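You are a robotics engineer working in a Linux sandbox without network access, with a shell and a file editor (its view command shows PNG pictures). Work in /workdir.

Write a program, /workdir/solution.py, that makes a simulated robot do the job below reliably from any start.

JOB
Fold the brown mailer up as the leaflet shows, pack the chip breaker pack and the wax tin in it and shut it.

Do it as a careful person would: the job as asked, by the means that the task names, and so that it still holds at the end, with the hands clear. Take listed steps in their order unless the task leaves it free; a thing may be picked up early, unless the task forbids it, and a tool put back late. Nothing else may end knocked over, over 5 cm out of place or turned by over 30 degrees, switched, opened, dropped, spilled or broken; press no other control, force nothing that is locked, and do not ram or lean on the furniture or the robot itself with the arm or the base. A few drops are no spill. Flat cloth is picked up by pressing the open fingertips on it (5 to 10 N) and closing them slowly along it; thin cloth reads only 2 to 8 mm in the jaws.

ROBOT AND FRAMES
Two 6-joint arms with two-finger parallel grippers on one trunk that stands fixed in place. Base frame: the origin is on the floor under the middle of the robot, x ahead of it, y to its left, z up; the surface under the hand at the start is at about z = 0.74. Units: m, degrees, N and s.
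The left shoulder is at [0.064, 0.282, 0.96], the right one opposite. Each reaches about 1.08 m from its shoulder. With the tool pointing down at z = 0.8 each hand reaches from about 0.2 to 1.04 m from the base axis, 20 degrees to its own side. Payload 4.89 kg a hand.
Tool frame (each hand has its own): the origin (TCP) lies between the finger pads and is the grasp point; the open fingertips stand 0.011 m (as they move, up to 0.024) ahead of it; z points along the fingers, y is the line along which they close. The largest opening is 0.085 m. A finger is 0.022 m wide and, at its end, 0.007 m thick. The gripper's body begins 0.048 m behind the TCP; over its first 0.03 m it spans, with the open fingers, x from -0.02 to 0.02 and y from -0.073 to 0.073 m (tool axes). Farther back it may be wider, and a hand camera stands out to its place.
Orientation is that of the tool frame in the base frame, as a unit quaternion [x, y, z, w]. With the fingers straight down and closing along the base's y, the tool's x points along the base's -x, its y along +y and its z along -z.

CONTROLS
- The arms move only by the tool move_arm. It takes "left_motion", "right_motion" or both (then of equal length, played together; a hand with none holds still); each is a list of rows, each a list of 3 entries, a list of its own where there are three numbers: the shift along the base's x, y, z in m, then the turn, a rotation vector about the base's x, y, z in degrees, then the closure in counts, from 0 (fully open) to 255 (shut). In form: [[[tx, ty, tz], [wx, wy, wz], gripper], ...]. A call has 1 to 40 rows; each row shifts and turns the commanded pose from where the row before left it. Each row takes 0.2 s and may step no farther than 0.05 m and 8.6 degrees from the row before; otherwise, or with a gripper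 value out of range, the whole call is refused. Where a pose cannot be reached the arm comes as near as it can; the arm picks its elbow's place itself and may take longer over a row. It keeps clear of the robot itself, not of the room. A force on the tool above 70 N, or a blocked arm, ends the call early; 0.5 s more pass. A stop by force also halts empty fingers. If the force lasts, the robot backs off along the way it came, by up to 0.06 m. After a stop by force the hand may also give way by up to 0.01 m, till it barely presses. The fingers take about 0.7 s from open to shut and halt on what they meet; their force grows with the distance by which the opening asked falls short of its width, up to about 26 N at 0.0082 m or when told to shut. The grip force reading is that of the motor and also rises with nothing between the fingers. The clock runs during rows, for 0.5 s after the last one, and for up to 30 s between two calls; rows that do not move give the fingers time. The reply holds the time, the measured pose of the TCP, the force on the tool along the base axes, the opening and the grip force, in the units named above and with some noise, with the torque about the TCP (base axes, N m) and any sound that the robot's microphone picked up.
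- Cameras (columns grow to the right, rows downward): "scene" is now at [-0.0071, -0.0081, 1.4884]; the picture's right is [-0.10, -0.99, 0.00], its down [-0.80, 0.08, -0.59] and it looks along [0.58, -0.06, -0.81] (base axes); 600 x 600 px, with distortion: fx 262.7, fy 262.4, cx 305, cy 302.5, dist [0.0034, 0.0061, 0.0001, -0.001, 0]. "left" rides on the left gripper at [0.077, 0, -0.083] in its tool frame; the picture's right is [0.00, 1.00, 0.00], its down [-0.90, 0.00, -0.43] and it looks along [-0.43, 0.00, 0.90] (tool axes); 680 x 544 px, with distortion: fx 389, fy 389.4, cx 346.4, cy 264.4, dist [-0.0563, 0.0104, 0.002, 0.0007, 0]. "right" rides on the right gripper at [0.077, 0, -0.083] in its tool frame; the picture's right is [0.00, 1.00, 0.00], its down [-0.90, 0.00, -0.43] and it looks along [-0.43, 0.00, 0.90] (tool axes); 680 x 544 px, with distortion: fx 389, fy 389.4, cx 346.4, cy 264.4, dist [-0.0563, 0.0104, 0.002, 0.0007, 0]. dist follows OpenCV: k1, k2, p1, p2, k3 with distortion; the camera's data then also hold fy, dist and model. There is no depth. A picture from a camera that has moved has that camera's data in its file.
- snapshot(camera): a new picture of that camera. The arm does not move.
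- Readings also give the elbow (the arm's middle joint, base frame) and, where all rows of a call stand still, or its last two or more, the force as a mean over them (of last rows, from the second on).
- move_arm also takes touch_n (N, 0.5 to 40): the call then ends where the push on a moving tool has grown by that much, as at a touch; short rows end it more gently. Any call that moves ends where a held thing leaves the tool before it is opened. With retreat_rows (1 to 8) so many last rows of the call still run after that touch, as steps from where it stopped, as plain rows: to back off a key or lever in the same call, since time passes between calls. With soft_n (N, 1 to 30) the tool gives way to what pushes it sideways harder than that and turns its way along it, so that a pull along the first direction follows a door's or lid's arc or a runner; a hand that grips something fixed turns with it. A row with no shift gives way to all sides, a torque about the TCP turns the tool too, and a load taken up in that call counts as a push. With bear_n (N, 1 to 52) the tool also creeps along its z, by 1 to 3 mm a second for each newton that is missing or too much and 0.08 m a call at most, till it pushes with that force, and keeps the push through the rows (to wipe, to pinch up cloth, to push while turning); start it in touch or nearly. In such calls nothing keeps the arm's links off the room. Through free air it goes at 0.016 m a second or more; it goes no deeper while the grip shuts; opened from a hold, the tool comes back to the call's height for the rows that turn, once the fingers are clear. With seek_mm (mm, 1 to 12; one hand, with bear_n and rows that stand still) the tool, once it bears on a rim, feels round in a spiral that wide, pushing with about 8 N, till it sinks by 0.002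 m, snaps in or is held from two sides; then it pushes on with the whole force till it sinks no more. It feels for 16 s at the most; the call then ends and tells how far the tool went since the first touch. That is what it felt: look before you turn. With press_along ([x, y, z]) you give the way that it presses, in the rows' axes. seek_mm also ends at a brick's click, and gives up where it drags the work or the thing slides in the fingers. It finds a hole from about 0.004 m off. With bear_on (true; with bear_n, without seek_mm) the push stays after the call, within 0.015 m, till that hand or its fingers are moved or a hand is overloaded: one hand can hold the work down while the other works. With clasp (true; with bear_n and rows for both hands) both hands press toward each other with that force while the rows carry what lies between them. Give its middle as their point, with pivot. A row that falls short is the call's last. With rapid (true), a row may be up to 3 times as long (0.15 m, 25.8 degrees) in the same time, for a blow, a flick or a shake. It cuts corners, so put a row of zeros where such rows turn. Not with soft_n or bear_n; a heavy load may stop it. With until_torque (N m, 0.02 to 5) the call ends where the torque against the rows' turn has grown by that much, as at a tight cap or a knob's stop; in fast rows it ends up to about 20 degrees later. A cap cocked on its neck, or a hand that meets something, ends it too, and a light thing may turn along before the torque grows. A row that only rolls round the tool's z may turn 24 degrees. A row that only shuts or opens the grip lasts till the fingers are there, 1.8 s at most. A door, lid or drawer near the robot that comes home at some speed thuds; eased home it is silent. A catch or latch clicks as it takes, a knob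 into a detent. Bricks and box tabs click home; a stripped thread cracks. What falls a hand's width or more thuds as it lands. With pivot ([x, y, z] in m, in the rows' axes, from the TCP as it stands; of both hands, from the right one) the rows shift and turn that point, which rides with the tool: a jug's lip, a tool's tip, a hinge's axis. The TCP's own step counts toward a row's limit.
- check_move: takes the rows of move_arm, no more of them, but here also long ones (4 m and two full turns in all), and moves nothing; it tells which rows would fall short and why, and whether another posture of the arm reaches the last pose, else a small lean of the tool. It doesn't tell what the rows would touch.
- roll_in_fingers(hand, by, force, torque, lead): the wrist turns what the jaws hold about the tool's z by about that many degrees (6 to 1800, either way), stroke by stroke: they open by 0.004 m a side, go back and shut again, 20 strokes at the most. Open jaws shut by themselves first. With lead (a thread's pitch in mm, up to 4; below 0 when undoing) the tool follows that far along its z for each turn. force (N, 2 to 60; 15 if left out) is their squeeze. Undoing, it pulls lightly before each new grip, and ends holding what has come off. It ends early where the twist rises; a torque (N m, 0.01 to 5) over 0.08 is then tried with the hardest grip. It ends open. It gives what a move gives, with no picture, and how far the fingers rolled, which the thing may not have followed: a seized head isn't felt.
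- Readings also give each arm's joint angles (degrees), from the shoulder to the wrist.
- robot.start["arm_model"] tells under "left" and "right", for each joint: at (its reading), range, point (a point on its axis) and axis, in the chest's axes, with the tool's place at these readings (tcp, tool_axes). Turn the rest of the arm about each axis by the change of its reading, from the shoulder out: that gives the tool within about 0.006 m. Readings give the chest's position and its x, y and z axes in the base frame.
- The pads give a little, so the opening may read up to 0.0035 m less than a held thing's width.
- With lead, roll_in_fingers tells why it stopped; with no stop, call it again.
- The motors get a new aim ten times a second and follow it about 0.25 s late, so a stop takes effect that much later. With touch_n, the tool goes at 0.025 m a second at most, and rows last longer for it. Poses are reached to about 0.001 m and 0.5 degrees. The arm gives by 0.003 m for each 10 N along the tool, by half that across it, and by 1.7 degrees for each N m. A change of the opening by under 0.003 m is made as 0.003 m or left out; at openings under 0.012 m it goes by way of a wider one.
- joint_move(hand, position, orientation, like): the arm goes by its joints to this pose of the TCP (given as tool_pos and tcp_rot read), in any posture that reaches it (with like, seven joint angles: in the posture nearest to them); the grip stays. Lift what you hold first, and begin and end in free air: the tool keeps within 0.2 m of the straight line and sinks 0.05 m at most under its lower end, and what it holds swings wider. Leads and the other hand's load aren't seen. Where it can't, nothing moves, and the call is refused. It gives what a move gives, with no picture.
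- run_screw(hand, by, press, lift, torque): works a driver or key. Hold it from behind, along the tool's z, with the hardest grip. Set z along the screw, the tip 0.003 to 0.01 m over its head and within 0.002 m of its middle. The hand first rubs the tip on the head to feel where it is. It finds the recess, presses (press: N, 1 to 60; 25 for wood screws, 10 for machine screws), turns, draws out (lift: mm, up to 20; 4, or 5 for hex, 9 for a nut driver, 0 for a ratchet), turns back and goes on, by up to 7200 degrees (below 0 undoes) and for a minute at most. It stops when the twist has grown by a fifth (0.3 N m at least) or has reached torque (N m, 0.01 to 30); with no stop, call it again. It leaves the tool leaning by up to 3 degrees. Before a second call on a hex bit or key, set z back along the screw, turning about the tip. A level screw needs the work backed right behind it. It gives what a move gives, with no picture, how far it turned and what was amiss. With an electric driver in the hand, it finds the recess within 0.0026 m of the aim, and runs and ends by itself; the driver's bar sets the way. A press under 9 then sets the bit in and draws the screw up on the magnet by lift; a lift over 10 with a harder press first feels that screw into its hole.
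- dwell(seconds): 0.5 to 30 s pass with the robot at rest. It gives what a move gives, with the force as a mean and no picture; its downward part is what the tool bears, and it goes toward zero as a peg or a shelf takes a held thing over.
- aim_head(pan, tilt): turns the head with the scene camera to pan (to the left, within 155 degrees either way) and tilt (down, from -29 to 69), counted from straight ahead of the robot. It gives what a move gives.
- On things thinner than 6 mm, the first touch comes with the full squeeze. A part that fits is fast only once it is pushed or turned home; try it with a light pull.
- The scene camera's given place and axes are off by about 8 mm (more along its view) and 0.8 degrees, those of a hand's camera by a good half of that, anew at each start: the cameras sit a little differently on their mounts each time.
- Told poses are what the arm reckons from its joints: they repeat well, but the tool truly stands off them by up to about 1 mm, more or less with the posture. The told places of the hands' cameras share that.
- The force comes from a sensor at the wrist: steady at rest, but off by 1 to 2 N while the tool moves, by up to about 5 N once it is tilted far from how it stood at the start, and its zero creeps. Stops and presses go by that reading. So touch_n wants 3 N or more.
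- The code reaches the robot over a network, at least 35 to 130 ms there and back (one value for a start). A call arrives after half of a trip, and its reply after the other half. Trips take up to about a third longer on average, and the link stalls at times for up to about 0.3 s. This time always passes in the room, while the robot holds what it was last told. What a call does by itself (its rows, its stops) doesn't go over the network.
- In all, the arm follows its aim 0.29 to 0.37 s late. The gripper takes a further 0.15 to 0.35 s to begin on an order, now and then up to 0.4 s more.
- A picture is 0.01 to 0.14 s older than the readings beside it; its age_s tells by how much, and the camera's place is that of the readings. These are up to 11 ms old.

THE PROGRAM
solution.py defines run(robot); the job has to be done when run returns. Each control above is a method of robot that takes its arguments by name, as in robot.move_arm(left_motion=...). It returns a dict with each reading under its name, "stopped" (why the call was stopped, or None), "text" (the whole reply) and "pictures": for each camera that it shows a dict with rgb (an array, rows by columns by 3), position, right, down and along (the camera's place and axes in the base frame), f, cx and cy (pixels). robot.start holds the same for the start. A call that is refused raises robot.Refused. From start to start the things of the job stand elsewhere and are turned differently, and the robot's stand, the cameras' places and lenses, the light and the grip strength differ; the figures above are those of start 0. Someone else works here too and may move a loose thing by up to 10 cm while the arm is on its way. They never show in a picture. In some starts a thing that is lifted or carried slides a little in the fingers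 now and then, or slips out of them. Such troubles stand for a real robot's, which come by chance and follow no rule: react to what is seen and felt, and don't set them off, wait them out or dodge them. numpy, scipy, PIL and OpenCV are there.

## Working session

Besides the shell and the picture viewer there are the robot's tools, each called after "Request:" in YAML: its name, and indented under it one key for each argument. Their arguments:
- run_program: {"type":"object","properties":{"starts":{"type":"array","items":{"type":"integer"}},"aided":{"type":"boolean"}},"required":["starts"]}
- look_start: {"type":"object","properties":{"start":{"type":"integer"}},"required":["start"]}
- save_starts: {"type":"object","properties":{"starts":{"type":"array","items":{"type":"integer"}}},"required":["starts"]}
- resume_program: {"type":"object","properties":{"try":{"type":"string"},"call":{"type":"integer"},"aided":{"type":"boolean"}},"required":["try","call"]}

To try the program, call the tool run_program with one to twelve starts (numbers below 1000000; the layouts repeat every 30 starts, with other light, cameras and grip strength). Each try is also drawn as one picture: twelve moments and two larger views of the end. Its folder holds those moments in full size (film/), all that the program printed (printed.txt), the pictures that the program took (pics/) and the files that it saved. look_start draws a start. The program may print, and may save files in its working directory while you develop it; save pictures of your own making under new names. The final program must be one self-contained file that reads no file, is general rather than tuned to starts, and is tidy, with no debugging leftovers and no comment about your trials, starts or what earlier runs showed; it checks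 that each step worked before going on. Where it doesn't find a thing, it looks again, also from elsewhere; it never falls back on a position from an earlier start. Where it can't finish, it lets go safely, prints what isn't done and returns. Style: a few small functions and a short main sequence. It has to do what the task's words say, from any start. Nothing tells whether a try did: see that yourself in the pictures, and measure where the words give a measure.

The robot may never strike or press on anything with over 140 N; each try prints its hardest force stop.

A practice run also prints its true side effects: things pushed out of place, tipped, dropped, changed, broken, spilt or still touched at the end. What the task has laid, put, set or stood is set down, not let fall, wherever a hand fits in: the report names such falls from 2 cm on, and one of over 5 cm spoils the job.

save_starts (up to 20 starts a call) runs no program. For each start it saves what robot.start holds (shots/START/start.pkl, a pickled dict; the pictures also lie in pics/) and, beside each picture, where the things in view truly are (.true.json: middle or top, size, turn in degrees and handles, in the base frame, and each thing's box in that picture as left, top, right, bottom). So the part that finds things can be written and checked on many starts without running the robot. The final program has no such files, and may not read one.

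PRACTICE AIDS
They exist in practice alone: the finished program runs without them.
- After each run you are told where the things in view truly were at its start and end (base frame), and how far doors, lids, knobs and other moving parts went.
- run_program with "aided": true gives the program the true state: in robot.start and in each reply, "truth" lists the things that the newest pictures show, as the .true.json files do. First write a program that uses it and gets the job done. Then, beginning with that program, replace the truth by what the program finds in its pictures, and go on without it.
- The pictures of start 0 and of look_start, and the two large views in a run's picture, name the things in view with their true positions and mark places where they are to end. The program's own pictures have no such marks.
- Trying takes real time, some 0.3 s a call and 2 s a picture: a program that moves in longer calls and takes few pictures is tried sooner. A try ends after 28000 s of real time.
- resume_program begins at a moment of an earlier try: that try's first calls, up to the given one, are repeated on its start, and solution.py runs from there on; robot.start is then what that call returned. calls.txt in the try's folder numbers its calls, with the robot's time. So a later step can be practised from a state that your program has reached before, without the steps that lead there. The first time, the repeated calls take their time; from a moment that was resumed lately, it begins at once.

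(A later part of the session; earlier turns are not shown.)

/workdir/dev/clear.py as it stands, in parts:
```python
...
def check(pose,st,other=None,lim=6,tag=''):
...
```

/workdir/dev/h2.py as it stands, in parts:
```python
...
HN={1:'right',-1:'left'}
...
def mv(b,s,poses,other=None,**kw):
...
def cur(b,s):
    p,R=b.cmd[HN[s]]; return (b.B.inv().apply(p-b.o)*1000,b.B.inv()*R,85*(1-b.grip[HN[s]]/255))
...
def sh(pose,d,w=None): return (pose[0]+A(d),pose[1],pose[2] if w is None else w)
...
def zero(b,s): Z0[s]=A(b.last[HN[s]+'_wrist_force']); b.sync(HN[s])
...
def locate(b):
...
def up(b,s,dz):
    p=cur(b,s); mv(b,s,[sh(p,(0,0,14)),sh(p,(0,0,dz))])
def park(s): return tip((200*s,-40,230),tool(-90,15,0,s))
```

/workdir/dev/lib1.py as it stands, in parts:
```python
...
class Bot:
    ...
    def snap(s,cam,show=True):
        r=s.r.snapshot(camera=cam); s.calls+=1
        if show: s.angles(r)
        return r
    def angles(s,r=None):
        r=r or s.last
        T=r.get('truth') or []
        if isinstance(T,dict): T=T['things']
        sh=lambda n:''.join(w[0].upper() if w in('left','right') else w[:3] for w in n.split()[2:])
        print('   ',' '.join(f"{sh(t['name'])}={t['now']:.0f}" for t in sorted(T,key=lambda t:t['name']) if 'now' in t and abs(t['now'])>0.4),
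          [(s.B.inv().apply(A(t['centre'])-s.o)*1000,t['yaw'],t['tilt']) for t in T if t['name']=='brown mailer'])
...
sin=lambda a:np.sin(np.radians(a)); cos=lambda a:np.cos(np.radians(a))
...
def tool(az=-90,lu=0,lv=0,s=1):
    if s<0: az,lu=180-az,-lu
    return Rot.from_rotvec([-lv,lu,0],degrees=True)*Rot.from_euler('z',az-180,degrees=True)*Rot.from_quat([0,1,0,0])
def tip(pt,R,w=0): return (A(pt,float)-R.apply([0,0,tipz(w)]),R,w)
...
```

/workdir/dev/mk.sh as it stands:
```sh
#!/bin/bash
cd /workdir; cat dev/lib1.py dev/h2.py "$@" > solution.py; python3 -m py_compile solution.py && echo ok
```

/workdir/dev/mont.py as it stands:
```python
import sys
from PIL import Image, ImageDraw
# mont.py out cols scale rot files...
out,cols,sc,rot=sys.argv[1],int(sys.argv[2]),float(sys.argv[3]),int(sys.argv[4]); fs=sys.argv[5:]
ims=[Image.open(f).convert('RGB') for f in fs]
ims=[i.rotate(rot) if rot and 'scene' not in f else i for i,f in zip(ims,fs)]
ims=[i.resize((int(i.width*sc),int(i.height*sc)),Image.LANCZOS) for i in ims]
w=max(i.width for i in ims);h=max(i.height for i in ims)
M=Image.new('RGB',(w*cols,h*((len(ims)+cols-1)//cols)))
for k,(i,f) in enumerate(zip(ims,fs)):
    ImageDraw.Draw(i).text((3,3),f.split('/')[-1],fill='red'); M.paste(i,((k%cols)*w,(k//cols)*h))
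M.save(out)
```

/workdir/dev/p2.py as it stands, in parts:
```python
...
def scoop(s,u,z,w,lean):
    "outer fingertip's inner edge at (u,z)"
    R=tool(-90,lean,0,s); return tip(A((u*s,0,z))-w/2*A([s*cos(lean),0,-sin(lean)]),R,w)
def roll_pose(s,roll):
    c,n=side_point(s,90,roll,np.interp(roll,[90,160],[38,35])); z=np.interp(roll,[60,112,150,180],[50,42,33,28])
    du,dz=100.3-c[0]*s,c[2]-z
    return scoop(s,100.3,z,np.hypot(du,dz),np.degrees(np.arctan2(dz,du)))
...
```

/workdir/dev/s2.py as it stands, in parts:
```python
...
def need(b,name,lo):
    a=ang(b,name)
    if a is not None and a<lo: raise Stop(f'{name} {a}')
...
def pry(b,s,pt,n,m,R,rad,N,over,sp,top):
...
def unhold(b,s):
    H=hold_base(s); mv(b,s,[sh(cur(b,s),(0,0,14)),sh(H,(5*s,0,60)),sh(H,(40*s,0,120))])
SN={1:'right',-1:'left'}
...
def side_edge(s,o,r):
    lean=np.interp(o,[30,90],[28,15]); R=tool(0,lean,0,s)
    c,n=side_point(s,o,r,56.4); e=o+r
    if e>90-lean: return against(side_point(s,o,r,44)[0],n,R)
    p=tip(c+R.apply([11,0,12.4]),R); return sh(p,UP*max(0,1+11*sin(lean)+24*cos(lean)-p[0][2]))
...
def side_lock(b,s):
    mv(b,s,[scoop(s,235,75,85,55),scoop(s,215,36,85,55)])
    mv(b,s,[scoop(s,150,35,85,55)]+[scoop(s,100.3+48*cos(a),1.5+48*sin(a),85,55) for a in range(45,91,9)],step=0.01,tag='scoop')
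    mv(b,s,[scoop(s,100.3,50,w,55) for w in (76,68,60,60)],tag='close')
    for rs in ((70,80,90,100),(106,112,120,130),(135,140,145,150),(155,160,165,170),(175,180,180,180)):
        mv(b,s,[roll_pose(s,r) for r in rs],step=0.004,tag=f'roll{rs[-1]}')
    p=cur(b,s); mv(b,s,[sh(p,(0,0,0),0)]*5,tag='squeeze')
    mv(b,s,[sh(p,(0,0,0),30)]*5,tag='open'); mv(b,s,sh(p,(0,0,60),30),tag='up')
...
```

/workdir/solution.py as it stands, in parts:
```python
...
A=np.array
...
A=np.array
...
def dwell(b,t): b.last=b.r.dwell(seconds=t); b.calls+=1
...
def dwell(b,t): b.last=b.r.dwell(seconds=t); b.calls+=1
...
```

```bash
cd /workdir; cat > dev/t3.py <<'E'
import sys; sys.path.insert(0,'dev')
from clear import *; from poses import *
exec(open('dev/p2.py').read())
def ear_top(wall,r=44):
    h=41+(50-r)*14/25
    return 54+h*cos(wall)-r*sin(wall),1.5+h*sin(wall)+r*cos(wall)
for lean in (15,25,35):
  for wall in (71,80,90):
    v,z=ear_top(wall); w=2*(v-4)
    p=tip((95,0,z),tool(0,lean,0,1),w)
    check(p,dict(front=wall,back=wall,feR=90,beR=90,feL=90,beL=90),roll_pose(-1,150),lim=8,tag=f'{lean} {wall} v{v:.1f} z{z:.1f} w{w:.0f}')
E
python3 dev/t3.py
```

```text
15 71 v26.8 z57.8 w46 pad+/feR:-1 back+/feR:3 pad-/beR:-1 back-/beR:3
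15 80 v18.4 z52.8 w29 pad+/feR:-0 back+/feR:2 pad-/beR:-0 back-/beR:2
15 90 v10.0 z45.9 w12 pad+/feR:-0 back+/feR:-0 pad-/beR:-0 back-/beR:-0 knuckle-/wingR:-1
25 71 v26.8 z57.8 w46 pad+/feR:-1 back+/feR:3 pad-/beR:-1 back-/beR:3
25 80 v18.4 z52.8 w29 pad+/feR:-0 back+/feR:2 pad-/beR:-0 back-/beR:2
25 90 v10.0 z45.9 w12 pad+/feR:-1 back+/feR:0 pad-/beR:-1 back-/beR:0 knuckle-/wingR:-1
35 71 v26.8 z57.8 w46 pad+/feR:-1 back+/feR:3 pad-/beR:-1 back-/beR:3
35 80 v18.4 z52.8 w29 pad+/feR:-0 back+/feR:2 pad-/beR:-0 back-/beR:2
35 90 v10.0 z45.9 w12 pad+/feR:-1 back+/feR:0 pad-/beR:-1 back-/beR:0 knuckle-/wingR:-1
```

```bash
cd /workdir; cat >> dev/s2.py <<'E'
def ear_top(wall,r=43):
    h=41+(50-r)*14/25
    return 54+h*cos(wall)-r*sin(wall),1.5+h*sin(wall)+r*cos(wall)
def square_pose(s,wall,lead=0):
    v,z=ear_top(wall); t=np.interp(wall,[78,90],[0,7])
    return tip((95*s,-t*0.2,z),tool(0,4,-t,s),max(0,2*(v-5.5)-lead))
def square(b,s):
    "press both ears down so that front and back walls stand upright"
    mv(b,s,[sh(square_pose(s,70),(0,0,60)),sh(square_pose(s,70),(0,0,12))]); zero(b,s)
    mv(b,s,[sh(square_pose(s,70),(0,0,4)),square_pose(s,71)],step=0.004,tag='sq0')
    for ws in ((73,75,77,79),(81,83,85),(87,89,90,90)):
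        mv(b,s,[sh(square_pose(s,a,3),(0,0,-3)) for a in ws],tag=f'sq{ws[-1]}')
E
cat > dev/r.py <<'E'
@guarded
def run(b):
    b.calls=101; locate(b)
    b.cmd['right']=(b.cmd['right'][0]-[0,0,0.009],b.cmd['right'][1])
    unhold(b,1); square(b,1); b.snap('right')
    side_lock(b,-1); b.snap('left'); up(b,1,80); b.angles()
    mv(b,1,park(1),park(-1)); b.snap('scene')
E
dev/mk.sh dev/p2.py dev/s2.py dev/r.py
```

```text
ok
```

Request:
resume_program:
  try: "runs/023_start1"
  call: 101
  aided: true

```text
start 1: the program ran to its end; ended at 308 s after 22 calls; force stops 0; side effects: mailer left side is still touched; mailer left inner is still touched; picture: runs/025_start1/film.png
truly, at the start (base frame, m): brown mailer middle [0.402, -0.019, 0.741], turned -88.0 degrees; chip breaker pack middle [0.592, 0.2, 0.748], turned -13.0 degrees; brown mailer inside top [0.406, -0.019, 0.743], turned -88.0 degrees; wax tin middle [0.635, -0.208, 0.748], turned 15.0 degrees; brown mailer left lid wing middle [0.564, 0.096, 0.741], turned to 0.0 degrees (shut 90.0, open 0.0); brown mailer left back ear middle [0.48, 0.103, 0.741], turned to 0.0 degrees (shut 90.0, open 0.0); brown mailer left wall top middle [0.396, 0.142, 0.741], turned to 0.0 degrees (shut 90.0, open 0.0); brown mailer left inner wall middle [0.395, 0.174, 0.741], turned to 0.0 degrees (shut 90.0, open 0.0); brown mailer left outer wall middle [0.397, 0.109, 0.741], turned to -0.0 degrees (shut 90.0, open 0.0); brown mailer lid middle [0.567, -0.013, 0.741], turned to -0.0 degrees (shut 90.0, open 0.0); brown mailer back wall middle [0.486, -0.016, 0.741], turned to -0.0 degrees (shut 90.0, open 0.0); mailer leaflet middle [0.806, -0.058, 0.873], turned -89.0 degrees; brown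 mailer tuck flap middle [0.645, -0.01, 0.741], turned to -0.0 degrees (shut 90.0, open 0.0); brown mailer right lid wing middle [0.572, -0.121, 0.741], turned to 0.0 degrees (shut 90.0, open 0.0); ball of twine middle [0.855, -0.36, 0.775], turned -90.0 degrees; brown mailer left front ear middle [0.315, 0.097, 0.741], turned to -0.0 degrees (shut 90.0, open 0.0)
truly, at the end (base frame, m): brown mailer middle [0.351, 0.076, 0.952], turned -88.0 degrees; chip breaker pack middle [0.592, 0.2, 0.748], turned -13.0 degrees; brown mailer inside top [0.356, 0.076, 0.952], turned -88.0 degrees; wax tin middle [0.635, -0.208, 0.748], turned 15.0 degrees; brown mailer left wall top middle [0.361, 0.184, 0.986], turned to 48.6 degrees (shut 90.0, open 0.0); brown mailer left inner wall middle [0.355, 0.171, 0.962], turned to 123.3 degrees (shut 90.0, open 0.0); brown mailer left outer wall middle [0.354, 0.179, 0.955], turned to 90.4 degrees (shut 90.0, open 0.0); brown mailer left front ear middle [0.32, 0.177, 0.966], turned to 89.9 degrees (shut 90.0, open 0.0); brown mailer left back ear middle [0.39, 0.175, 0.95], turned to 89.9 degrees (shut 90.0, open 0.0); brown mailer left lid wing middle [0.443, 0.208, 1.012], turned to 0.2 degrees (shut 90.0, open 0.0); brown mailer front wall middle [0.3, 0.084, 0.992], turned to 79.6 degrees (shut 90.0, open 0.0); brown mailer right inner wall middle [0.36, -0.11, 1.003], turned to 1.3 degrees (shut 90.0, open 0.0); brown mailer back wall middle [0.416, 0.083, 0.966], turned to 79.5 degrees (shut 90.0, open 0.0); brown mailer lid middle [0.447, 0.103, 1.039], turned to 0.6 degrees (shut 90.0, open 0.0); brown mailer right wall top middle [0.358, -0.079, 0.993], turned to 1.2 degrees (shut 90.0, open 0.0); brown mailer tuck flap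 middle [0.476, 0.122, 1.109], turned to 1.3 degrees (shut 90.0, open 0.0)
truly, parts that move: brown mailer left lid wing turns from 90 (shut) to 0 (open) degrees: 0 at the start, 0 to 0.2 on the way, 0.2 at the end; brown mailer left back ear turns from 90 (shut) to 0 (open) degrees: 0 at the start, 0 to 90 on the way, 89.9 at the end; brown mailer left wall top turns from 90 (shut) to 0 (open) degrees: 0 at the start, 0 to 52.5 on the way, 48.6 at the end; brown mailer left inner wall turns from 90 (shut) to 0 (open) degrees: 0 at the start, 0 to 131.2 on the way, 123.3 at the end; brown mailer left outer wall turns from 90 (shut) to 0 (open) degrees: -0 at the start, -0 to 90.5 on the way, 90.4 at the end; brown mailer lid turns from 90 (shut) to 0 (open) degrees: -0 at the start, -0 to 1 on the way, 0.6 at the end; brown mailer back wall turns from 90 (shut) to 0 (open) degrees: -0 at the start, -0 to 81.8 on the way, 79.5 at the end; brown mailer tuck flap turns from 90 (shut) to 0 (open) degrees: -0 at the start, -0 to 1.3 on the way, 1.3 at the end
```

```bash
cd /workdir; cat $(ls -d runs/* | tail -1)/log.txt
```

```text
frame [408.8 -19. ] -87.4 5
#104 sq0 r at [95.2  0.9 56.3] err [0.3 0.8 0.5] F [ 0.5 -0.6 -0.6] op 43.9  
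    bacwal=71 frowal=71 Lbacear=89 Linnwal=55 Loutwal=44 Lwaltop=1 Rbacear=89 Rfroear=90 Rlidwin=1 [(array([0. , 0.2, 1. ]), -87.0, 0)]
#105 sq79 r at [95.1  1.  52.2] err [0.1 1.  1.6] F [ 0.8 -1.3  3.9] op 25.2  
    bacwal=81 frowal=80 Linnwal=55 Loutwal=44 Lwaltop=1 lid=1 Rbacear=89 Rfroear=90 Rlidwin=1 [(array([0. , 0.2, 1. ]), -87.0, 0)]
#106 sq85 r at [95.4 -0.2 48.9] err [0.3 0.7 1.7] F [ 0.9 -0.7  5.1] op 15.1  
    bacwal=82 frowal=83 Linnwal=55 Loutwal=44 Lwaltop=1 lid=1 Rbacear=89 Rfroear=90 Rlidwin=1 [(array([0. , 0.2, 1. ]), -87.0, 0)]
#107 sq90 r at [95.6 -0.6 45.8] err [0.5 0.8 2. ] F [ 0.7 -0.3  3.4] op 6.7  
    bacwal=78 frowal=88 Linnwal=55 Loutwal=44 Lwaltop=1 lid=1 Rbacear=88 Rfroear=89 Rlidwin=1 [(array([-0.1, -2.8,  1. ]), -88.0, 0)]
    bacwal=78 frowal=88 Linnwal=55 Loutwal=44 Lwaltop=1 lid=1 Rbacear=88 Rfroear=89 Rlidwin=1 [(array([-0.1, -2.8,  1. ]), -88.0, 0)]
#110 scoop l at [-65.4   0.6  76.9] err [-0.1  0.5  0.1] F [-1.7 -2.4  1.7] op 85.2  
    frowal=88 Lbacear=89 Lfroear=93 Linnwal=55 Loutwal=87 Lwaltop=1 lid=1 Rbacear=89 Rfroear=90 Rlidwin=1 [(array([ 0.9, -2.8,  1. ]), -88.0, 0)]
#111 close l at [-79.    0.7  71.9] err [-0.1  0.7  0.3] F [ 0.1 -2.1  1.5] op 60.7  
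    bacwal=78 frowal=88 Lbacear=89 Lfroear=93 Linnwal=55 Loutwal=84 Lwaltop=1 Rbacear=92 Rfroear=93 Rlidwin=1 Routwal=1 [(array([ 2.9, -2.9,  2. ]), -88.0, 0)]
#112 roll100 l at [-79.4   1.4  51.2] err [-0.3  1.2  0.2] F [ 0.  -1.6  1.8] op 43.2  
    bacwal=78 frowal=88 Lbacear=89 Lfroear=93 Linnwal=94 Loutwal=88 Lwaltop=8 Rbacear=91 Rfroear=92 Rlidwin=1 Routwal=1 [(array([ 2.9, -2.9,  1. ]), -88.0, 0)]
#113 roll130 l at [-82.7   0.7  40.4] err [0.4 0.5 0.3] F [0.5 0.3 2.5] op 35.2  
    bacwal=78 frowal=88 Lbacear=89 Lfroear=93 Linnwal=119 Loutwal=87 Lwaltop=10 Rbacear=91 Rfroear=92 Rlidwin=1 Routwal=1 [(array([ 2.9, -2.9,  1. ]), -88.0, 0)]
#114 roll150 l at [-86.1   0.8  36. ] err [1.1 0.8 2.1] F [ 3.  -0.6  3.8] op 25.2  
    bacwal=78 frowal=88 Lbacear=90 Lfroear=93 Linnwal=131 Loutwal=90 Lwaltop=13 Rbacear=89 Rfroear=90 Rlidwin=1 Routwal=1 [(array([ 1.9, -2.9,  1. ]), -88.0, 0)]
#115 roll170 l at [-91.5   1.2  31.5] err [0.6 1.2 2. ] F [1.3 0.1 5.7] op 18.7  
    bacwal=79 frowal=88 Lbacear=90 Lfroear=92 Linnwal=125 Loutwal=90 Lwaltop=36 Rbacear=87 Rfroear=89 Rlidwin=1 Routwal=1 [(array([-0.1, -2.8,  1. ]), -88.0, 0)]
#116 roll180 l at [-94.6   1.2  29.4] err [0.3 1.2 1.6] F [-1.1  0.3  5.8] op 15.1  
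    bacwal=79 frowal=88 Lbacear=90 Lfroear=90 Linnwal=123 Loutwal=90 Lwaltop=48 Rbacear=87 Rfroear=89 Rlidwin=1 Routwal=1 [(array([-0.1, -2.8,  1. ]), -88.0, 0)]
#117 squeeze l at [-95.1   0.9  28.9] err [-0.2  0.9  1.1] F [-3.1 -0.3  5.3] op 13.2  
    bacwal=79 frowal=88 Lbacear=90 Lfroear=90 Linnwal=124 Loutwal=90 Lwaltop=52 Rbacear=88 Rfroear=89 Rlidwin=1 Routwal=1 [(array([ 0.9, -2.8,  1. ]), -88.0, 0)]
#118 open l at [-94.7   0.7  28.9] err [0.3 0.7 1.1] F [ 1.6 -0.1  0.9] op 30.0  
    bacwal=80 frowal=88 Lbacear=89 Lfroear=90 Linnwal=115 Loutwal=90 Lwaltop=42 Rbacear=87 Rfroear=88 Rlidwin=1 Routwal=0 [(array([-2.1, -2.7,  1. ]), -88.0, 0)]
#119 up l at [-95.1   1.4  87.4] err [ 0.   1.4 -0.4] F [0.6 0.3 0. ] op 30.4  
    bacwal=79 Lbacear=88 Lfroear=90 Linnwal=100 Loutwal=86 Lwaltop=33 Rbacear=81 Rfroear=76 Rinnwal=1 Rlidwin=1 Routwal=11 Rwaltop=2 [(array([-19.1,  -1.9,  27. ]), -88.0, 14)]
    bacwal=79 Lbacear=88 Lfroear=90 Linnwal=100 Loutwal=86 Lwaltop=33 Rbacear=81 Rfroear=76 Rinnwal=1 Rlidwin=1 Routwal=11 Rwaltop=2 [(array([-19.1,  -1.9,  27. ]), -88.0, 14)]
    bacwal=79 frowal=81 Lbacear=88 Lfroear=90 Linnwal=100 Loutwal=86 Lwaltop=32 lid=1 Rbacear=81 Rfroear=76 Rlidwin=1 Routwal=5 [(array([-16.2,  -4.1,  29. ]), -87.0, 11)]
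    bacwal=80 frowal=80 Lbacear=90 Lfroear=90 Linnwal=123 Loutwal=90 Lwaltop=48 lid=1 Rinnwal=1 Rwaltop=1 tucfla=1 [(array([-97.5, -53.4, 212. ]), -88.0, 19)]
```

```bash
cd /workdir; python3 - <<'E'
s=open('dev/s2.py').read()
i=s.index('def ear_top')
s=s[:i]+'''def ear_top(wall,r=36):
    h=41+(50-r)*14/25
    return 54+h*cos(wall)-r*sin(wall),1.5+h*sin(wall)+r*cos(wall)
def square_pose(s,wall):
    v,z=ear_top(wall)
    return tip((95*s,0,z),tool(0,4,0,s),2*(v-6.5))
def square(b,s):
    "press both ears down so that front and back walls stand upright"
    mv(b,s,[sh(square_pose(s,70),(0,0,60)),sh(square_pose(s,70),(0,0,12))]); zero(b,s)
    mv(b,s,[sh(square_pose(s,70),(0,0,4)),sh(square_pose(s,70),(0,0,-2))],step=0.004,tag='sq0')
    for ws in ((72,74,76,78),(80,82,84),(86,88,88)):
        mv(b,s,[sh(square_pose(s,a),(0,0,-4)) for a in ws],tag=f'sq{ws[-1]}')
def side_lock(b,s):
    mv(b,s,[scoop(s,235,75,85,55),scoop(s,215,36,85,55)])
    mv(b,s,[scoop(s,150,35,85,55)]+[scoop(s,100.3+48*cos(a),1.5+48*sin(a),85,55) for a in range(45,91,9)],step=0.01,tag='scoop')
    mv(b,s,[scoop(s,100.3,50,w,55) for w in (76,68,60,60)],tag='close')
    for rs in ((70,80,90,100,106,112,120,130),(135,140,145,150),(155,160,165,170),(175,180,180,180)):
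        mv(b,s,[roll_pose(s,r) for r in rs],step=0.004,tag=f'roll{rs[-1]}')
    p=cur(b,s); mv(b,s,[sh(p,(0,0,0),0)]*3,tag='squeeze'); print(b.last[HN[s]+'_gripper_force']); b.snap(HN[-s],False); b.snap(HN[s],False)
    for d in (4,8,12):
        mv(b,s,sh(p,(0,0,-d),0),step=0.002,tag=f'down{d}'); print(b.last[HN[s]+'_gripper_force'])
    b.snap(HN[-s],False)
    mv(b,s,sh(p,(0,0,-12),60),tag='open'); mv(b,s,sh(p,(0,0,60),60),tag='up')
'''
open('dev/s2.py','w').write(s)
s=open('dev/p2.py').read()
s=s.replace("np.interp(roll,[90,160],[38,35])); z=np.interp(roll,[60,112,150,180],[50,42,33,28])","np.interp(roll,[90,140,180],[38,35,24])); z=np.interp(roll,[60,112,150,180],[50,42,38,37])")
open('dev/p2.py','w').write(s)
E
cat > dev/r.py <<'E'
@guarded
def run(b):
    b.calls=101; locate(b)
    b.cmd['right']=(b.cmd['right'][0]-[0,0,0.009],b.cmd['right'][1])
    unhold(b,1); square(b,1)
    side_lock(b,-1); b.snap('left'); up(b,1,80); b.angles()
E
dev/mk.sh dev/p2.py dev/s2.py dev/r.py
```

```text
ok
```

Request:
resume_program:
  try: "runs/023_start1"
  call: 101
  aided: true

```text
start 1: the program ran to its end; ended at 327 s after 24 calls; force stops 0; side effects: none; picture: runs/026_start1/film.png
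truly, at the start (base frame, m): brown mailer middle [0.402, -0.019, 0.741], turned -88.0 degrees; chip breaker pack middle [0.592, 0.2, 0.748], turned -13.0 degrees; brown mailer inside top [0.406, -0.019, 0.743], turned -88.0 degrees; wax tin middle [0.635, -0.208, 0.748], turned 15.0 degrees; brown mailer left lid wing middle [0.564, 0.096, 0.741], turned to 0.0 degrees (shut 90.0, open 0.0); brown mailer left back ear middle [0.48, 0.103, 0.741], turned to 0.0 degrees (shut 90.0, open 0.0); brown mailer left wall top middle [0.396, 0.142, 0.741], turned to 0.0 degrees (shut 90.0, open 0.0); brown mailer left inner wall middle [0.395, 0.174, 0.741], turned to 0.0 degrees (shut 90.0, open 0.0); brown mailer left outer wall middle [0.397, 0.109, 0.741], turned to -0.0 degrees (shut 90.0, open 0.0); brown mailer lid middle [0.567, -0.013, 0.741], turned to -0.0 degrees (shut 90.0, open 0.0); brown mailer back wall middle [0.486, -0.016, 0.741], turned to -0.0 degrees (shut 90.0, open 0.0); mailer leaflet middle [0.806, -0.058, 0.873], turned -89.0 degrees; brown mailer tuck flap middle [0.645, -0.01, 0.741], turned to -0.0 degrees (shut 90.0, open 0.0); brown mailer right lid wing middle [0.572, -0.121, 0.741], turned to 0.0 degrees (shut 90.0, open 0.0); ball of twine middle [0.855, -0.36, 0.775], turned -90.0 degrees; brown mailer left front ear middle [0.315, 0.097, 0.741], turned to -0.0 degrees (shut 90.0, open 0.0)
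truly, at the end (base frame, m): brown mailer middle [0.409, -0.016, 0.741], turned -87.0 degrees; chip breaker pack middle [0.592, 0.2, 0.748], turned -13.0 degrees; brown mailer inside top [0.413, -0.015, 0.743], turned -87.0 degrees; brown mailer left inner wall middle [0.403, 0.094, 0.806], turned to 79.3 degrees (shut 90.0, open 0.0); brown mailer left lid wing middle [0.481, 0.097, 0.851], turned to 0.2 degrees (shut 90.0, open 0.0); brown mailer left wall top middle [0.402, 0.12, 0.791], turned to 25.0 degrees (shut 90.0, open 0.0); brown mailer right lid wing middle [0.492, -0.12, 0.851], turned to -1.0 degrees (shut 90.0, open 0.0); brown mailer left back ear middle [0.44, 0.082, 0.774], turned to 88.2 degrees (shut 90.0, open 0.0); brown mailer left front ear middle [0.368, 0.078, 0.774], turned to 88.0 degrees (shut 90.0, open 0.0); brown mailer left outer wall middle [0.403, 0.101, 0.765], turned to 51.8 degrees (shut 90.0, open 0.0); brown mailer lid middle [0.486, -0.012, 0.85], turned to -1.2 degrees (shut 90.0, open 0.0); brown mailer right front ear middle [0.377, -0.114, 0.774], turned to 85.6 degrees (shut 90.0, open 0.0); brown mailer right back ear middle [0.45, -0.11, 0.774], turned to 85.6 degrees (shut 90.0, open 0.0); brown mailer tuck flap middle [0.503, -0.011, 0.927], turned to 1.2 degrees (shut 90.0, open 0.0); brown mailer back wall middle [0.469, -0.013, 0.771], turned to 78.2 degrees (shut 90.0, open 0.0); brown mailer front wall middle [0.349, -0.019, 0.77], turned to 79.0 degrees (shut 90.0, open 0.0)
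truly, parts that move: brown mailer left lid wing turns from 90 (shut) to 0 (open) degrees: 0 at the start, 0 to 0.2 on the way, 0.2 at the end; brown mailer left back ear turns from 90 (shut) to 0 (open) degrees: 0 at the start, 0 to 90.1 on the way, 88.2 at the end; brown mailer left wall top turns from 90 (shut) to 0 (open) degrees: 0 at the start, 0 to 51.2 on the way, 25 at the end; brown mailer left inner wall turns from 90 (shut) to 0 (open) degrees: 0 at the start, 0 to 138.5 on the way, 79.3 at the end; brown mailer left outer wall turns from 90 (shut) to 0 (open) degrees: -0 at the start, -0 to 90.5 on the way, 51.8 at the end; brown mailer lid turns from 90 (shut) to 0 (open) degrees: -0 at the start, -4 to 1 on the way, -1.2 at the end; brown mailer back wall turns from 90 (shut) to 0 (open) degrees: -0 at the start, -0 to 87 on the way, 78.2 at the end; brown mailer tuck flap turns from 90 (shut) to 0 (open) degrees: -0 at the start, -0 to 1.3 on the way, 1.2 at the end
```

```bash
cd /workdir; d=$(ls -d runs/* | tail -1); cat $d/log.txt; python3 dev/mont.py v/m.png 2 1 0 $(ls $d/pics/*.png | tail -4)
```

```text
frame [408.8 -19. ] -87.4 5
#104 sq0 r at [94.5  1.1 53.8] err [-0.2  1.   1.3] F [ 0.4 -0.4  2. ] op 61.2  
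    bacwal=71 frowal=71 Lbacear=89 Linnwal=55 Loutwal=44 Lwaltop=1 Rbacear=89 Rfroear=90 Rlidwin=1 [(array([0. , 0.2, 1. ]), -87.0, 0)]
#105 sq78 r at [94.6  0.6 53.3] err [-0.2  0.5  2.7] F [ 1.4 -1.1  5.3] op 43.2  
    bacwal=82 frowal=81 Linnwal=55 Loutwal=44 Lwaltop=1 lid=1 Rbacear=89 Rfroear=90 Rlidwin=1 [(array([0. , 0.2, 1. ]), -87.0, 0)]
#106 sq84 r at [95.2  0.9 51.5] err [0.3 0.8 2.4] F [ 1.  -0.7  5.5] op 34.0  
    bacwal=84 frowal=82 Linnwal=55 Loutwal=44 Lwaltop=1 lid=-1 Rbacear=88 Rfroear=89 Rlidwin=-1 [(array([0. , 0.2, 1. ]), -87.0, 0)]
#107 sq88 r at [94.8  0.8 50.5] err [-0.1  0.7  3.1] F [ 1.1 -1.2  7.2] op 24.8  
    bacwal=87 frowal=85 Linnwal=55 Loutwal=44 Lwaltop=1 lid=-4 Rbacear=89 Rfroear=89 Rlidwin=-1 [(array([0. , 0.2, 1. ]), -87.0, 0)]
#109 scoop l at [-65.2   0.9  76.8] err [ 0.1  0.8 -0. ] F [-1.3 -2.9  1.6] op 85.2  
    bacwal=87 Lbacear=89 Lfroear=93 Linnwal=55 Loutwal=88 Lwaltop=1 lid=-4 Rbacear=89 Rfroear=90 Rlidwin=-1 [(array([0. , 0.2, 1. ]), -87.0, 0)]
#110 close l at [-79.4   1.1  71.5] err [-0.5  1.1 -0.1] F [-0.8 -1.8  1.9] op 60.7  
    bacwal=87 frowal=85 Lbacear=89 Lfroear=93 Linnwal=55 Loutwal=85 Lwaltop=1 Rbacear=92 Rfroear=92 Rlidwin=-1 Routwal=1 [(array([2. , 0.1, 2. ]), -87.0, 0)]
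#111 roll130 l at [-83.5   0.9  42.5] err [-0.1  0.7  0.9] F [ 0.2 -1.1  2.4] op 33.1  
    bacwal=87 frowal=86 Lbacear=89 Lfroear=93 Linnwal=118 Loutwal=89 Lwaltop=10 Rbacear=91 Rfroear=92 Rlidwin=-1 Routwal=1 [(array([2. , 0.1, 1. ]), -87.0, 0)]
#112 roll150 l at [-87.7   0.9  38.5] err [0.3 0.8 0.7] F [1.4 0.5 2.9] op 22.8  
    bacwal=87 frowal=86 Lbacear=90 Lfroear=89 Linnwal=137 Loutwal=90 Lwaltop=9 Rbacear=91 Rfroear=92 Rlidwin=-1 Routwal=1 [(array([2. , 0.1, 1. ]), -87.0, 0)]
#113 roll170 l at [-92.1   0.9  37.9] err [0.9 0.8 0.5] F [2.8 1.3 0.9] op 18.4  
    bacwal=87 frowal=86 Lbacear=90 Lfroear=90 Linnwal=138 Loutwal=90 Lwaltop=15 Rbacear=88 Rfroear=88 Rlidwin=-1 Routwal=1 [(array([-1. ,  0.2,  1. ]), -87.0, 0)]
#114 roll180 l at [-95.2   0.8  38.8] err [0.2 0.6 1. ] F [ 1.1 -0.7  3.8] op 16.3  
    bacwal=87 frowal=86 Lbacear=90 Lfroear=90 Linnwal=137 Loutwal=90 Lwaltop=20 Rbacear=86 Rfroear=86 Rlidwin=-1 Routwal=1 [(array([-3. ,  0.3,  1. ]), -87.0, 0)]
#115 squeeze l at [-95.6   0.8  38.8] err [-0.2  0.6  1. ] F [-0.  -0.9  3.4] op 15.6  
    bacwal=87 frowal=86 Lbacear=90 Lfroear=90 Linnwal=135 Loutwal=90 Lwaltop=24 Rbacear=86 Rfroear=86 Rlidwin=-1 Routwal=1 [(array([-3. ,  0.3,  1. ]), -87.0, 0)]
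21.1
#118 down4 l at [-95.9   0.7  38.4] err [-0.6  0.6  4.6] F [-0.3 -2.8 13.1] op 14.9  
    bacwal=87 frowal=86 Lbacear=90 Lfroear=90 Linnwal=134 Loutwal=90 Lwaltop=27 Rbacear=86 Rfroear=86 Rlidwin=-1 Routwal=1 [(array([-3. ,  0.3,  1. ]), -87.0, 0)]
19.1
#119 down8 l at [-96.3   0.8  37.8] err [-0.9  0.7  8. ] F [-4.8 -4.2 21.4] op 13.9  
    bacwal=87 frowal=86 Lbacear=90 Lfroear=90 Linnwal=132 Loutwal=90 Lwaltop=33 Rbacear=86 Rfroear=86 Rlidwin=-1 Routwal=1 [(array([-3. ,  0.3,  1. ]), -87.0, 0)]
18.1
#120 down12 l at [-97.7   1.3  33.4] err [-2.1  1.1  7.6] F [-7.9 -3.8 20.8] op 10.8  
    bacwal=87 frowal=86 Lbacear=90 Lfroear=90 Linnwal=124 Loutwal=90 Lwaltop=51 Rbacear=86 Rfroear=86 Rlidwin=-1 Routwal=1 [(array([-3. ,  0.3,  1. ]), -87.0, 0)]
24.4
#122 open l at [-97.8   0.9  33.8] err [-2.   0.7  8. ] F [ 0.7 -0.5  0.6] op 60.4  
  SHORT left 8.302650610125916 122
    bacwal=87 frowal=86 Lbacear=89 Lfroear=88 Linnwal=100 Loutwal=83 Lwaltop=31 Rbacear=85 Rfroear=86 Rlidwin=-1 Routwal=1 [(array([-3. ,  0.3,  1. ]), -87.0, 0)]
#123 up l at [-95.6   0.4  98.3] err [-0.2  0.3  0.5] F [ 0.5 -0.3 -0.4] op 60.0  
    Lbacear=88 Lfroear=88 Linnwal=79 Loutwal=52 Lwaltop=25 lid=-3 Rbacear=86 Rfroear=86 Rlidwin=-1 Routwal=1 [(array([-3. ,  0.3,  2. ]), -87.0, 0)]
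    Lbacear=88 Lfroear=88 Linnwal=79 Loutwal=52 Lwaltop=25 lid=-3 Rbacear=86 Rfroear=86 Rlidwin=-1 Routwal=1 [(array([-3. ,  0.3,  2. ]), -87.0, 0)]
    bacwal=78 frowal=79 Lbacear=88 Lfroear=88 Linnwal=79 Loutwal=52 Lwaltop=25 lid=-1 Rbacear=86 Rfroear=86 Rlidwin=-1 tucfla=1 [(array([-3. ,  0.3,  1. ]), -87.0, 0)]
```

View /workdir/v/m.png

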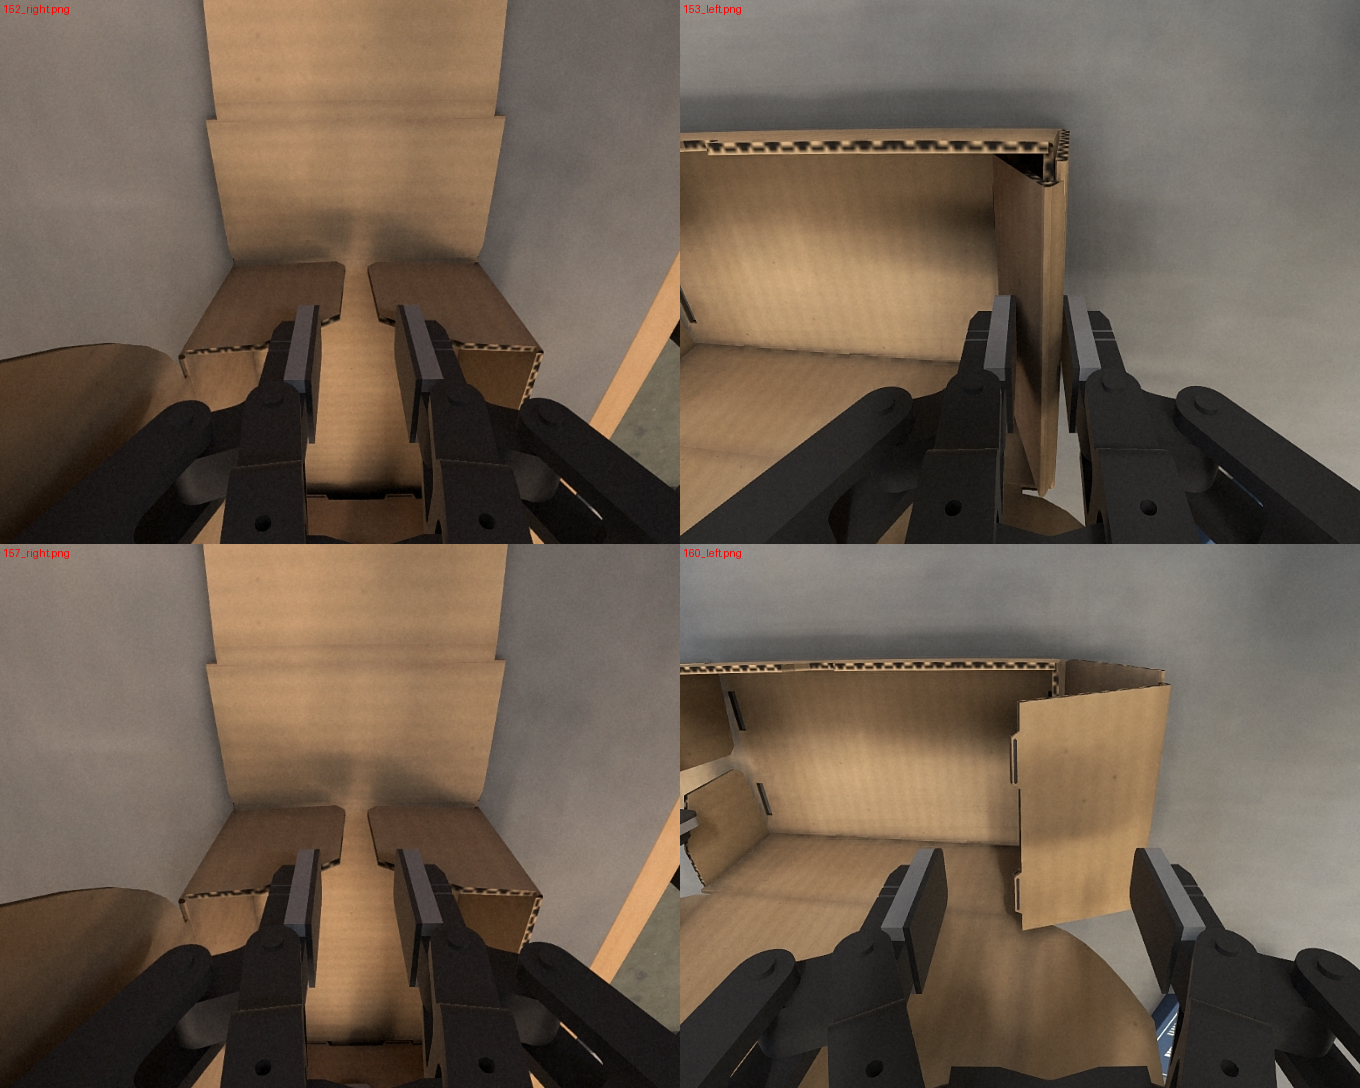

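```bash
cd /workdir; cat > dev/r.py <<'E'
@guarded
def run(b):
    b.calls=114; locate(b); s=-1
    p=cur(b,s); mv(b,s,[sh(p,(0,0,0),0)]*3,tag='squeeze')
    for d in (8,12,14,16,18,20,22):
        mv(b,s,sh(p,(0,0,-d),0),step=0.002,tag=f'down{d}'); print(b.last[HN[s]+'_gripper_force'])
    b.snap(HN[-s],False); b.snap(HN[s],False)
    mv(b,s,sh(p,(0,0,-12),60),tag='open'); mv(b,s,sh(p,(0,0,60),60),tag='up'); b.snap('left')
E
dev/mk.sh dev/p2.py dev/s2.py dev/r.py
```

```text
ok
```

Request:
resume_program:
  try: "runs/026_start1"
  call: 114
  aided: true

```text
start 1: the program ran to its end; ended at 328 s after 13 calls; force stops 0; side effects: mailer right front ear is still touched; mailer right back ear is still touched; mailer right dust is still touched; picture: runs/027_start1/film.png
truly, at the start (base frame, m): brown mailer middle [0.402, -0.019, 0.741], turned -88.0 degrees; chip breaker pack middle [0.592, 0.2, 0.748], turned -13.0 degrees; brown mailer inside top [0.406, -0.019, 0.743], turned -88.0 degrees; wax tin middle [0.635, -0.208, 0.748], turned 15.0 degrees; brown mailer left lid wing middle [0.564, 0.096, 0.741], turned to 0.0 degrees (shut 90.0, open 0.0); brown mailer left back ear middle [0.48, 0.103, 0.741], turned to 0.0 degrees (shut 90.0, open 0.0); brown mailer left wall top middle [0.396, 0.142, 0.741], turned to 0.0 degrees (shut 90.0, open 0.0); brown mailer left inner wall middle [0.395, 0.174, 0.741], turned to 0.0 degrees (shut 90.0, open 0.0); brown mailer left outer wall middle [0.397, 0.109, 0.741], turned to -0.0 degrees (shut 90.0, open 0.0); brown mailer lid middle [0.567, -0.013, 0.741], turned to -0.0 degrees (shut 90.0, open 0.0); brown mailer back wall middle [0.486, -0.016, 0.741], turned to -0.0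 degrees (shut 90.0, open 0.0); mailer leaflet middle [0.806, -0.058, 0.873], turned -89.0 degrees; brown mailer tuck flap middle [0.645, -0.01, 0.741], turned to -0.0 degrees (shut 90.0, open 0.0); brown mailer right lid wing middle [0.572, -0.121, 0.741], turned to 0.0 degrees (shut 90.0, open 0.0); ball of twine middle [0.855, -0.36, 0.775], turned -90.0 degrees; brown mailer left front ear middle [0.315, 0.097, 0.741], turned to -0.0 degrees (shut 90.0, open 0.0)
truly, at the end (base frame, m): brown mailer middle [0.409, -0.016, 0.742], turned -87.0 degrees; chip breaker pack middle [0.592, 0.2, 0.748], turned -13.0 degrees; brown mailer inside top [0.413, -0.016, 0.744], turned -87.0 degrees; brown mailer right back ear middle [0.446, -0.111, 0.771], turned to 86.9 degrees (shut 90.0, open 0.0); brown mailer right front ear middle [0.382, -0.114, 0.771], turned to 87.0 degrees (shut 90.0, open 0.0); brown mailer left inner wall middle [0.404, 0.091, 0.806], turned to 79.4 degrees (shut 90.0, open 0.0); brown mailer left lid wing middle [0.467, 0.095, 0.855], turned to 0.2 degrees (shut 90.0, open 0.0); brown mailer right lid wing middle [0.478, -0.122, 0.853], turned to -1.0 degrees (shut 90.0, open 0.0); brown mailer right outer wall middle [0.415, -0.144, 0.742], turned to 0.9 degrees (shut 90.0, open 0.0); brown mailer left wall top middle [0.403, 0.119, 0.793], turned to 29.9 degrees (shut 90.0, open 0.0); brown mailer right wall top middle [0.417, -0.177, 0.742], turned to -0.0 degrees (shut 90.0, open 0.0); brown mailer left back ear middle [0.436, 0.081, 0.773], turned to 87.9 degrees (shut 90.0, open 0.0); brown mailer left front ear middle [0.372, 0.078, 0.773], turned to 87.9 degrees (shut 90.0, open 0.0); brown mailer left outer wall middle [0.403, 0.1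, 0.767], turned to 52.0 degrees (shut 90.0, open 0.0); brown mailer lid middle [0.472, -0.014, 0.853], turned to -2.9 degrees (shut 90.0, open 0.0); brown mailer right inner wall middle [0.419, -0.209, 0.742], turned to -0.0 degrees (shut 90.0, open 0.0)
truly, parts that move: brown mailer left lid wing turns from 90 (shut) to 0 (open) degrees: 0 at the start, 0 to 0.2 on the way, 0.2 at the end; brown mailer left back ear turns from 90 (shut) to 0 (open) degrees: 0 at the start, 0 to 90.1 on the way, 87.9 at the end; brown mailer left wall top turns from 90 (shut) to 0 (open) degrees: 0 at the start, 0 to 56.8 on the way, 29.9 at the end; brown mailer left inner wall turns from 90 (shut) to 0 (open) degrees: 0 at the start, 0 to 138.5 on the way, 79.4 at the end; brown mailer left outer wall turns from 90 (shut) to 0 (open) degrees: -0 at the start, -0 to 90.5 on the way, 52 at the end; brown mailer lid turns from 90 (shut) to 0 (open) degrees: -0 at the start, -4 to 1 on the way, -2.9 at the end; brown mailer back wall turns from 90 (shut) to 0 (open) degrees: -0 at the start, -0 to 87 on the way, 86.9 at the end; brown mailer tuck flap turns from 90 (shut) to 0 (open) degrees: -0 at the start, -0 to 1.3 on the way, 1.3 at the end
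```

```bash
cd /workdir; d=$(ls -d runs/* | tail -1); cat $d/log.txt
```

```text
frame [409.  -15.6] -87.1 5
#115 squeeze l at [-92.1   1.   38.8] err [-0.4  0.   0. ] F [-0.2 -1.1  3.6] op 15.6  
    bacwal=87 frowal=86 Lbacear=90 Lfroear=90 Linnwal=135 Loutwal=90 Lwaltop=24 Rbacear=86 Rfroear=86 Rlidwin=-1 Routwal=1 [(array([ 0.4, -0. ,  1. ]), -87.0, 0)]
#116 down8 l at [-92.8   1.   38. ] err [-1.1  0.2  7.2] F [-5.4 -4.2 23.8] op 14.4  
    bacwal=87 frowal=86 Lbacear=90 Lfroear=90 Linnwal=132 Loutwal=90 Lwaltop=31 Rbacear=86 Rfroear=86 Rlidwin=-1 Routwal=1 [(array([ 0.4, -0. ,  1. ]), -87.0, 0)]
18.5
#117 down12 l at [-93.7   1.2  34.1] err [-2.   0.3  7.3] F [-8.1 -3.9 24.3] op 12.0  
    bacwal=87 frowal=86 Lbacear=90 Lfroear=90 Linnwal=126 Loutwal=90 Lwaltop=46 Rbacear=86 Rfroear=86 Rlidwin=-1 Routwal=1 [(array([ 0.4, -0. ,  1. ]), -87.0, 0)]
13.8
#118 down14 l at [-94.5   1.4  33.2] err [-2.5  0.4  8.4] F [-8.9 -4.1 24.1] op 10.8  
    bacwal=87 frowal=86 Lbacear=90 Lfroear=90 Linnwal=124 Loutwal=90 Lwaltop=51 Rbacear=86 Rfroear=86 Rlidwin=-1 Routwal=1 [(array([ 0.4, -0. ,  1. ]), -87.0, 0)]
24.1
#119 down16 l at [-94.6   1.4  32.9] err [-2.5  0.4 10.1] F [-8.3 -4.9 29.8] op 10.8  
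    bacwal=87 frowal=86 Lbacear=90 Lfroear=90 Linnwal=122 Loutwal=90 Lwaltop=54 Rbacear=86 Rfroear=86 Rlidwin=-1 Routwal=1 [(array([ 0.4, -0. ,  1. ]), -87.0, 0)]
23.8
#120 down18 l at [-94.5   1.5  32.7] err [-2.4  0.5 11.9] F [-9.  -7.3 36.3] op 10.8  
    bacwal=87 frowal=86 Lbacear=90 Lfroear=90 Linnwal=122 Loutwal=90 Lwaltop=55 Rbacear=86 Rfroear=86 Rlidwin=-1 Routwal=1 [(array([ 0.4, -0. ,  1. ]), -87.0, 0)]
23.7
#121 down20 l at [-94.3   1.9  31.5] err [-2.2  0.8 12.7] F [-8.8 -6.8 37.7] op 10.8  
    bacwal=87 frowal=86 Lbacear=90 Lfroear=90 Linnwal=121 Loutwal=90 Lwaltop=56 Rbacear=86 Rfroear=86 Rlidwin=-1 Routwal=1 [(array([ 0.4, -0. ,  1. ]), -87.0, 0)]
23.6
#122 down22 l at [-94.2   2.2  30. ] err [-2.   1.1 13.2] F [-8.6 -4.8 37.6] op 11.2  
    bacwal=87 frowal=86 Lbacear=90 Lfroear=90 Linnwal=121 Loutwal=90 Lwaltop=57 Rbacear=86 Rfroear=86 Rlidwin=-1 Routwal=1 [(array([ 0.4, -0. ,  1. ]), -87.0, 0)]
23.6
#125 open l at [-92.    0.6  25.9] err [-0.4 -0.3 -0.9] F [ 0.6 -1.   1. ] op 59.5  
    bacwal=87 frowal=86 Lbacear=89 Lfroear=89 Linnwal=100 Loutwal=85 Lwaltop=36 Rbacear=86 Rfroear=86 Rlidwin=-1 Routwal=1 [(array([ 0.4, -0. ,  1. ]), -87.0, 0)]
#126 up l at [-92.1   0.6  97.6] err [-0.5 -0.3 -1.2] F [-0.3 -0.4  0.1] op 59.5  
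    Lbacear=88 Lfroear=88 Linnwal=79 Loutwal=52 Lwaltop=30 lid=-3 Rbacear=87 Rfroear=87 Rlidwin=-1 Routwal=1 [(array([ 0.4, -0. ,  2. ]), -87.0, 1)]
    Lbacear=88 Lfroear=88 Linnwal=79 Loutwal=52 Lwaltop=30 lid=-3 Rbacear=87 Rfroear=87 Rlidwin=-1 Routwal=1 [(array([ 0.4, -0. ,  2. ]), -87.0, 1)]
```

```bash
cd /workdir
cat >> dev/s2.py <<'E'
def crown(s,top,r,inner=28):
    d=lambda a:A([-s*sin(a),0,cos(a)])
    c=A([98.3*s,0,60.6])+6.7*d(top)+r*d(top+inner)+1.5*d(top+inner-90)
    R=tool(0,np.interp(top,[0,50],[15,0]),0,s); return tip(c+R.apply([11,0,0]),R)
def side_up(b,s):
    locate(b); n=A([s,0,0]); R=tool(0,0,0,s)
    mv(b,s,tip((235*s,0,70),R))
    d=pry(b,s,(220.5*s,0),n,n,R,62,9,2,0.5,56)
    mv(b,s,[sh(side_edge(s,0,10),(10*s,0,4)),sh(side_edge(s,0,10),(3*s,0,0))])
    K=[(0,10),(0,18),(0,24),(2,28),(5,30)]+[(o,32) for o in range(9,91,4)]
    mv(b,s,[side_edge(s,*k) for k in K],tag='lift')
    need(b,SN[s]+' outer wall',70)
    mv(b,s,[crown(s,0,r) for r in (40,30,20,9)],step=0.005,tag='slide')
    for ts in ((10,20),(30,40),(50,62)):
        mv(b,s,[crown(s,t,9) for t in ts],step=0.002,tag=f'crown{ts[-1]}')
    p=cur(b,s)
    for d in (4,8,12,15): mv(b,s,sh(p,(0,0,-d)),step=0.002,tag=f'flat{d}')
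    dwell(b,6)
    mv(b,s,[sh(p,(0,0,0)),sh(p,(10*s,0,12)),sh(p,(50*s,0,40)),sh(p,(120*s,0,45))],step=0.015,tag='off')
def side_lock(b,s):
    mv(b,s,[scoop(s,235,75,85,55),scoop(s,215,36,85,55)])
    mv(b,s,[scoop(s,150,35,85,55)]+[scoop(s,100.3+48*cos(a),1.5+48*sin(a),85,55) for a in range(45,91,9)],step=0.01,tag='scoop')
    mv(b,s,[scoop(s,100.3,50,w,55) for w in (76,68,60,60)],tag='close')
    for rs in ((70,80,90,100,106,112,120,130),(135,140,145,150),(155,160,165,170),(175,180,180,180)):
        mv(b,s,[roll_pose(s,r) for r in rs],step=0.004,tag=f'roll{rs[-1]}')
    p=cur(b,s); mv(b,s,[sh(p,(0,0,0),0)]*3,tag='squeeze')
    for d in (4,8,12):
        mv(b,s,sh(p,(0,0,-d),0),step=0.002,tag=f'down{d}')
    mv(b,s,sh(p,(0,0,-12),60),tag='open'); mv(b,s,sh(p,(0,0,60),60),tag='up')
E
cat > dev/r.py <<'E'
@guarded
def run(b):
    b.calls=85; locate(b)
    b.cmd['right']=(b.cmd['right'][0]-[0,0,0.009],b.cmd['right'][1])
    side_up(b,-1); unhold(b,1); locate(b); square(b,1)
    side_lock(b,-1); b.snap('left'); up(b,1,80); b.angles()
E
dev/mk.sh dev/p2.py dev/s2.py dev/r.py; grep -n "" runs/023_start1/log.txt | head -12; tail -12 runs/023_start1/solution.py
```

```text
ok
1:frame [408. -19.] -87.8 5
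2:frame [408. -19.] -87.8 5
3:   lean table 1 5.5 [-0.2 -0.1  4.2] [-239.3    0.2   -0.2]
4:   lean seat 1 10.2 [-8.4 -1.1  0.7] [-232.4   -1.     0.1]
5:#91 pry l at [-204.4   -0.2   50. ] err [-1.9 -0.2  0.6] F [-2.9  1.5  2. ] op 0.0  
6:    bacwal=71 frowal=71 Lbacear=89 Lfroear=93 Linnwal=47 Lwaltop=13 lid=1 Rbacear=89 Rfroear=90 Rlidwin=1 [(array([-0., -0.,  1.]), -88.0, 0)]
7:   radial 3.0
8:#93 back l at [-242.3   -0.3    3.2] err [-1.2 -0.2  0.1] F [ 0.3 -0.1  0.8] op 0.0  
9:    bacwal=71 frowal=71 Lbacear=89 Lfroear=93 Linnwal=24 Lwaltop=1 lid=1 Rbacear=89 Rfroear=90 Rlidwin=1 [(array([0., 1., 1.]), -87.0, 0)]
10:#95 lift l at [-199.1   -0.2   55. ] err [-1.2 -0.2  0.3] F [-1.5 -1.5  0.1] op 0.0  
11:    bacwal=71 frowal=71 Lbacear=89 Lfroear=93 Linnwal=37 Loutwal=14 Lwaltop=8 lid=1 Rbacear=89 Rfroear=90 Rlidwin=1 [(array([0., 1., 1.]), -87.0, 0)]
12:#96 lift l at [-166.4   -0.9   89.6] err [-1.3 -0.9  0.2] F [-1.2 -1.   0.4] op 0.0  
def guarded(f):
    def g(robot):
        b=Bot(robot)
        try: f(b)
        except Stop as e: print('STOP',e)
    return logged(g)
@guarded
def run(b):
    b.calls=85; locate(b)
    b.cmd['right']=(b.cmd['right'][0]-[0,0,0.009],b.cmd['right'][1])
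    side_up(b,-1); b.snap('left'); print('== lock L',b.calls); side_lock(b,-1); b.snap('left'); unhold(b,1)
    mv(b,1,park(1),park(-1)); b.snap('scene')
```

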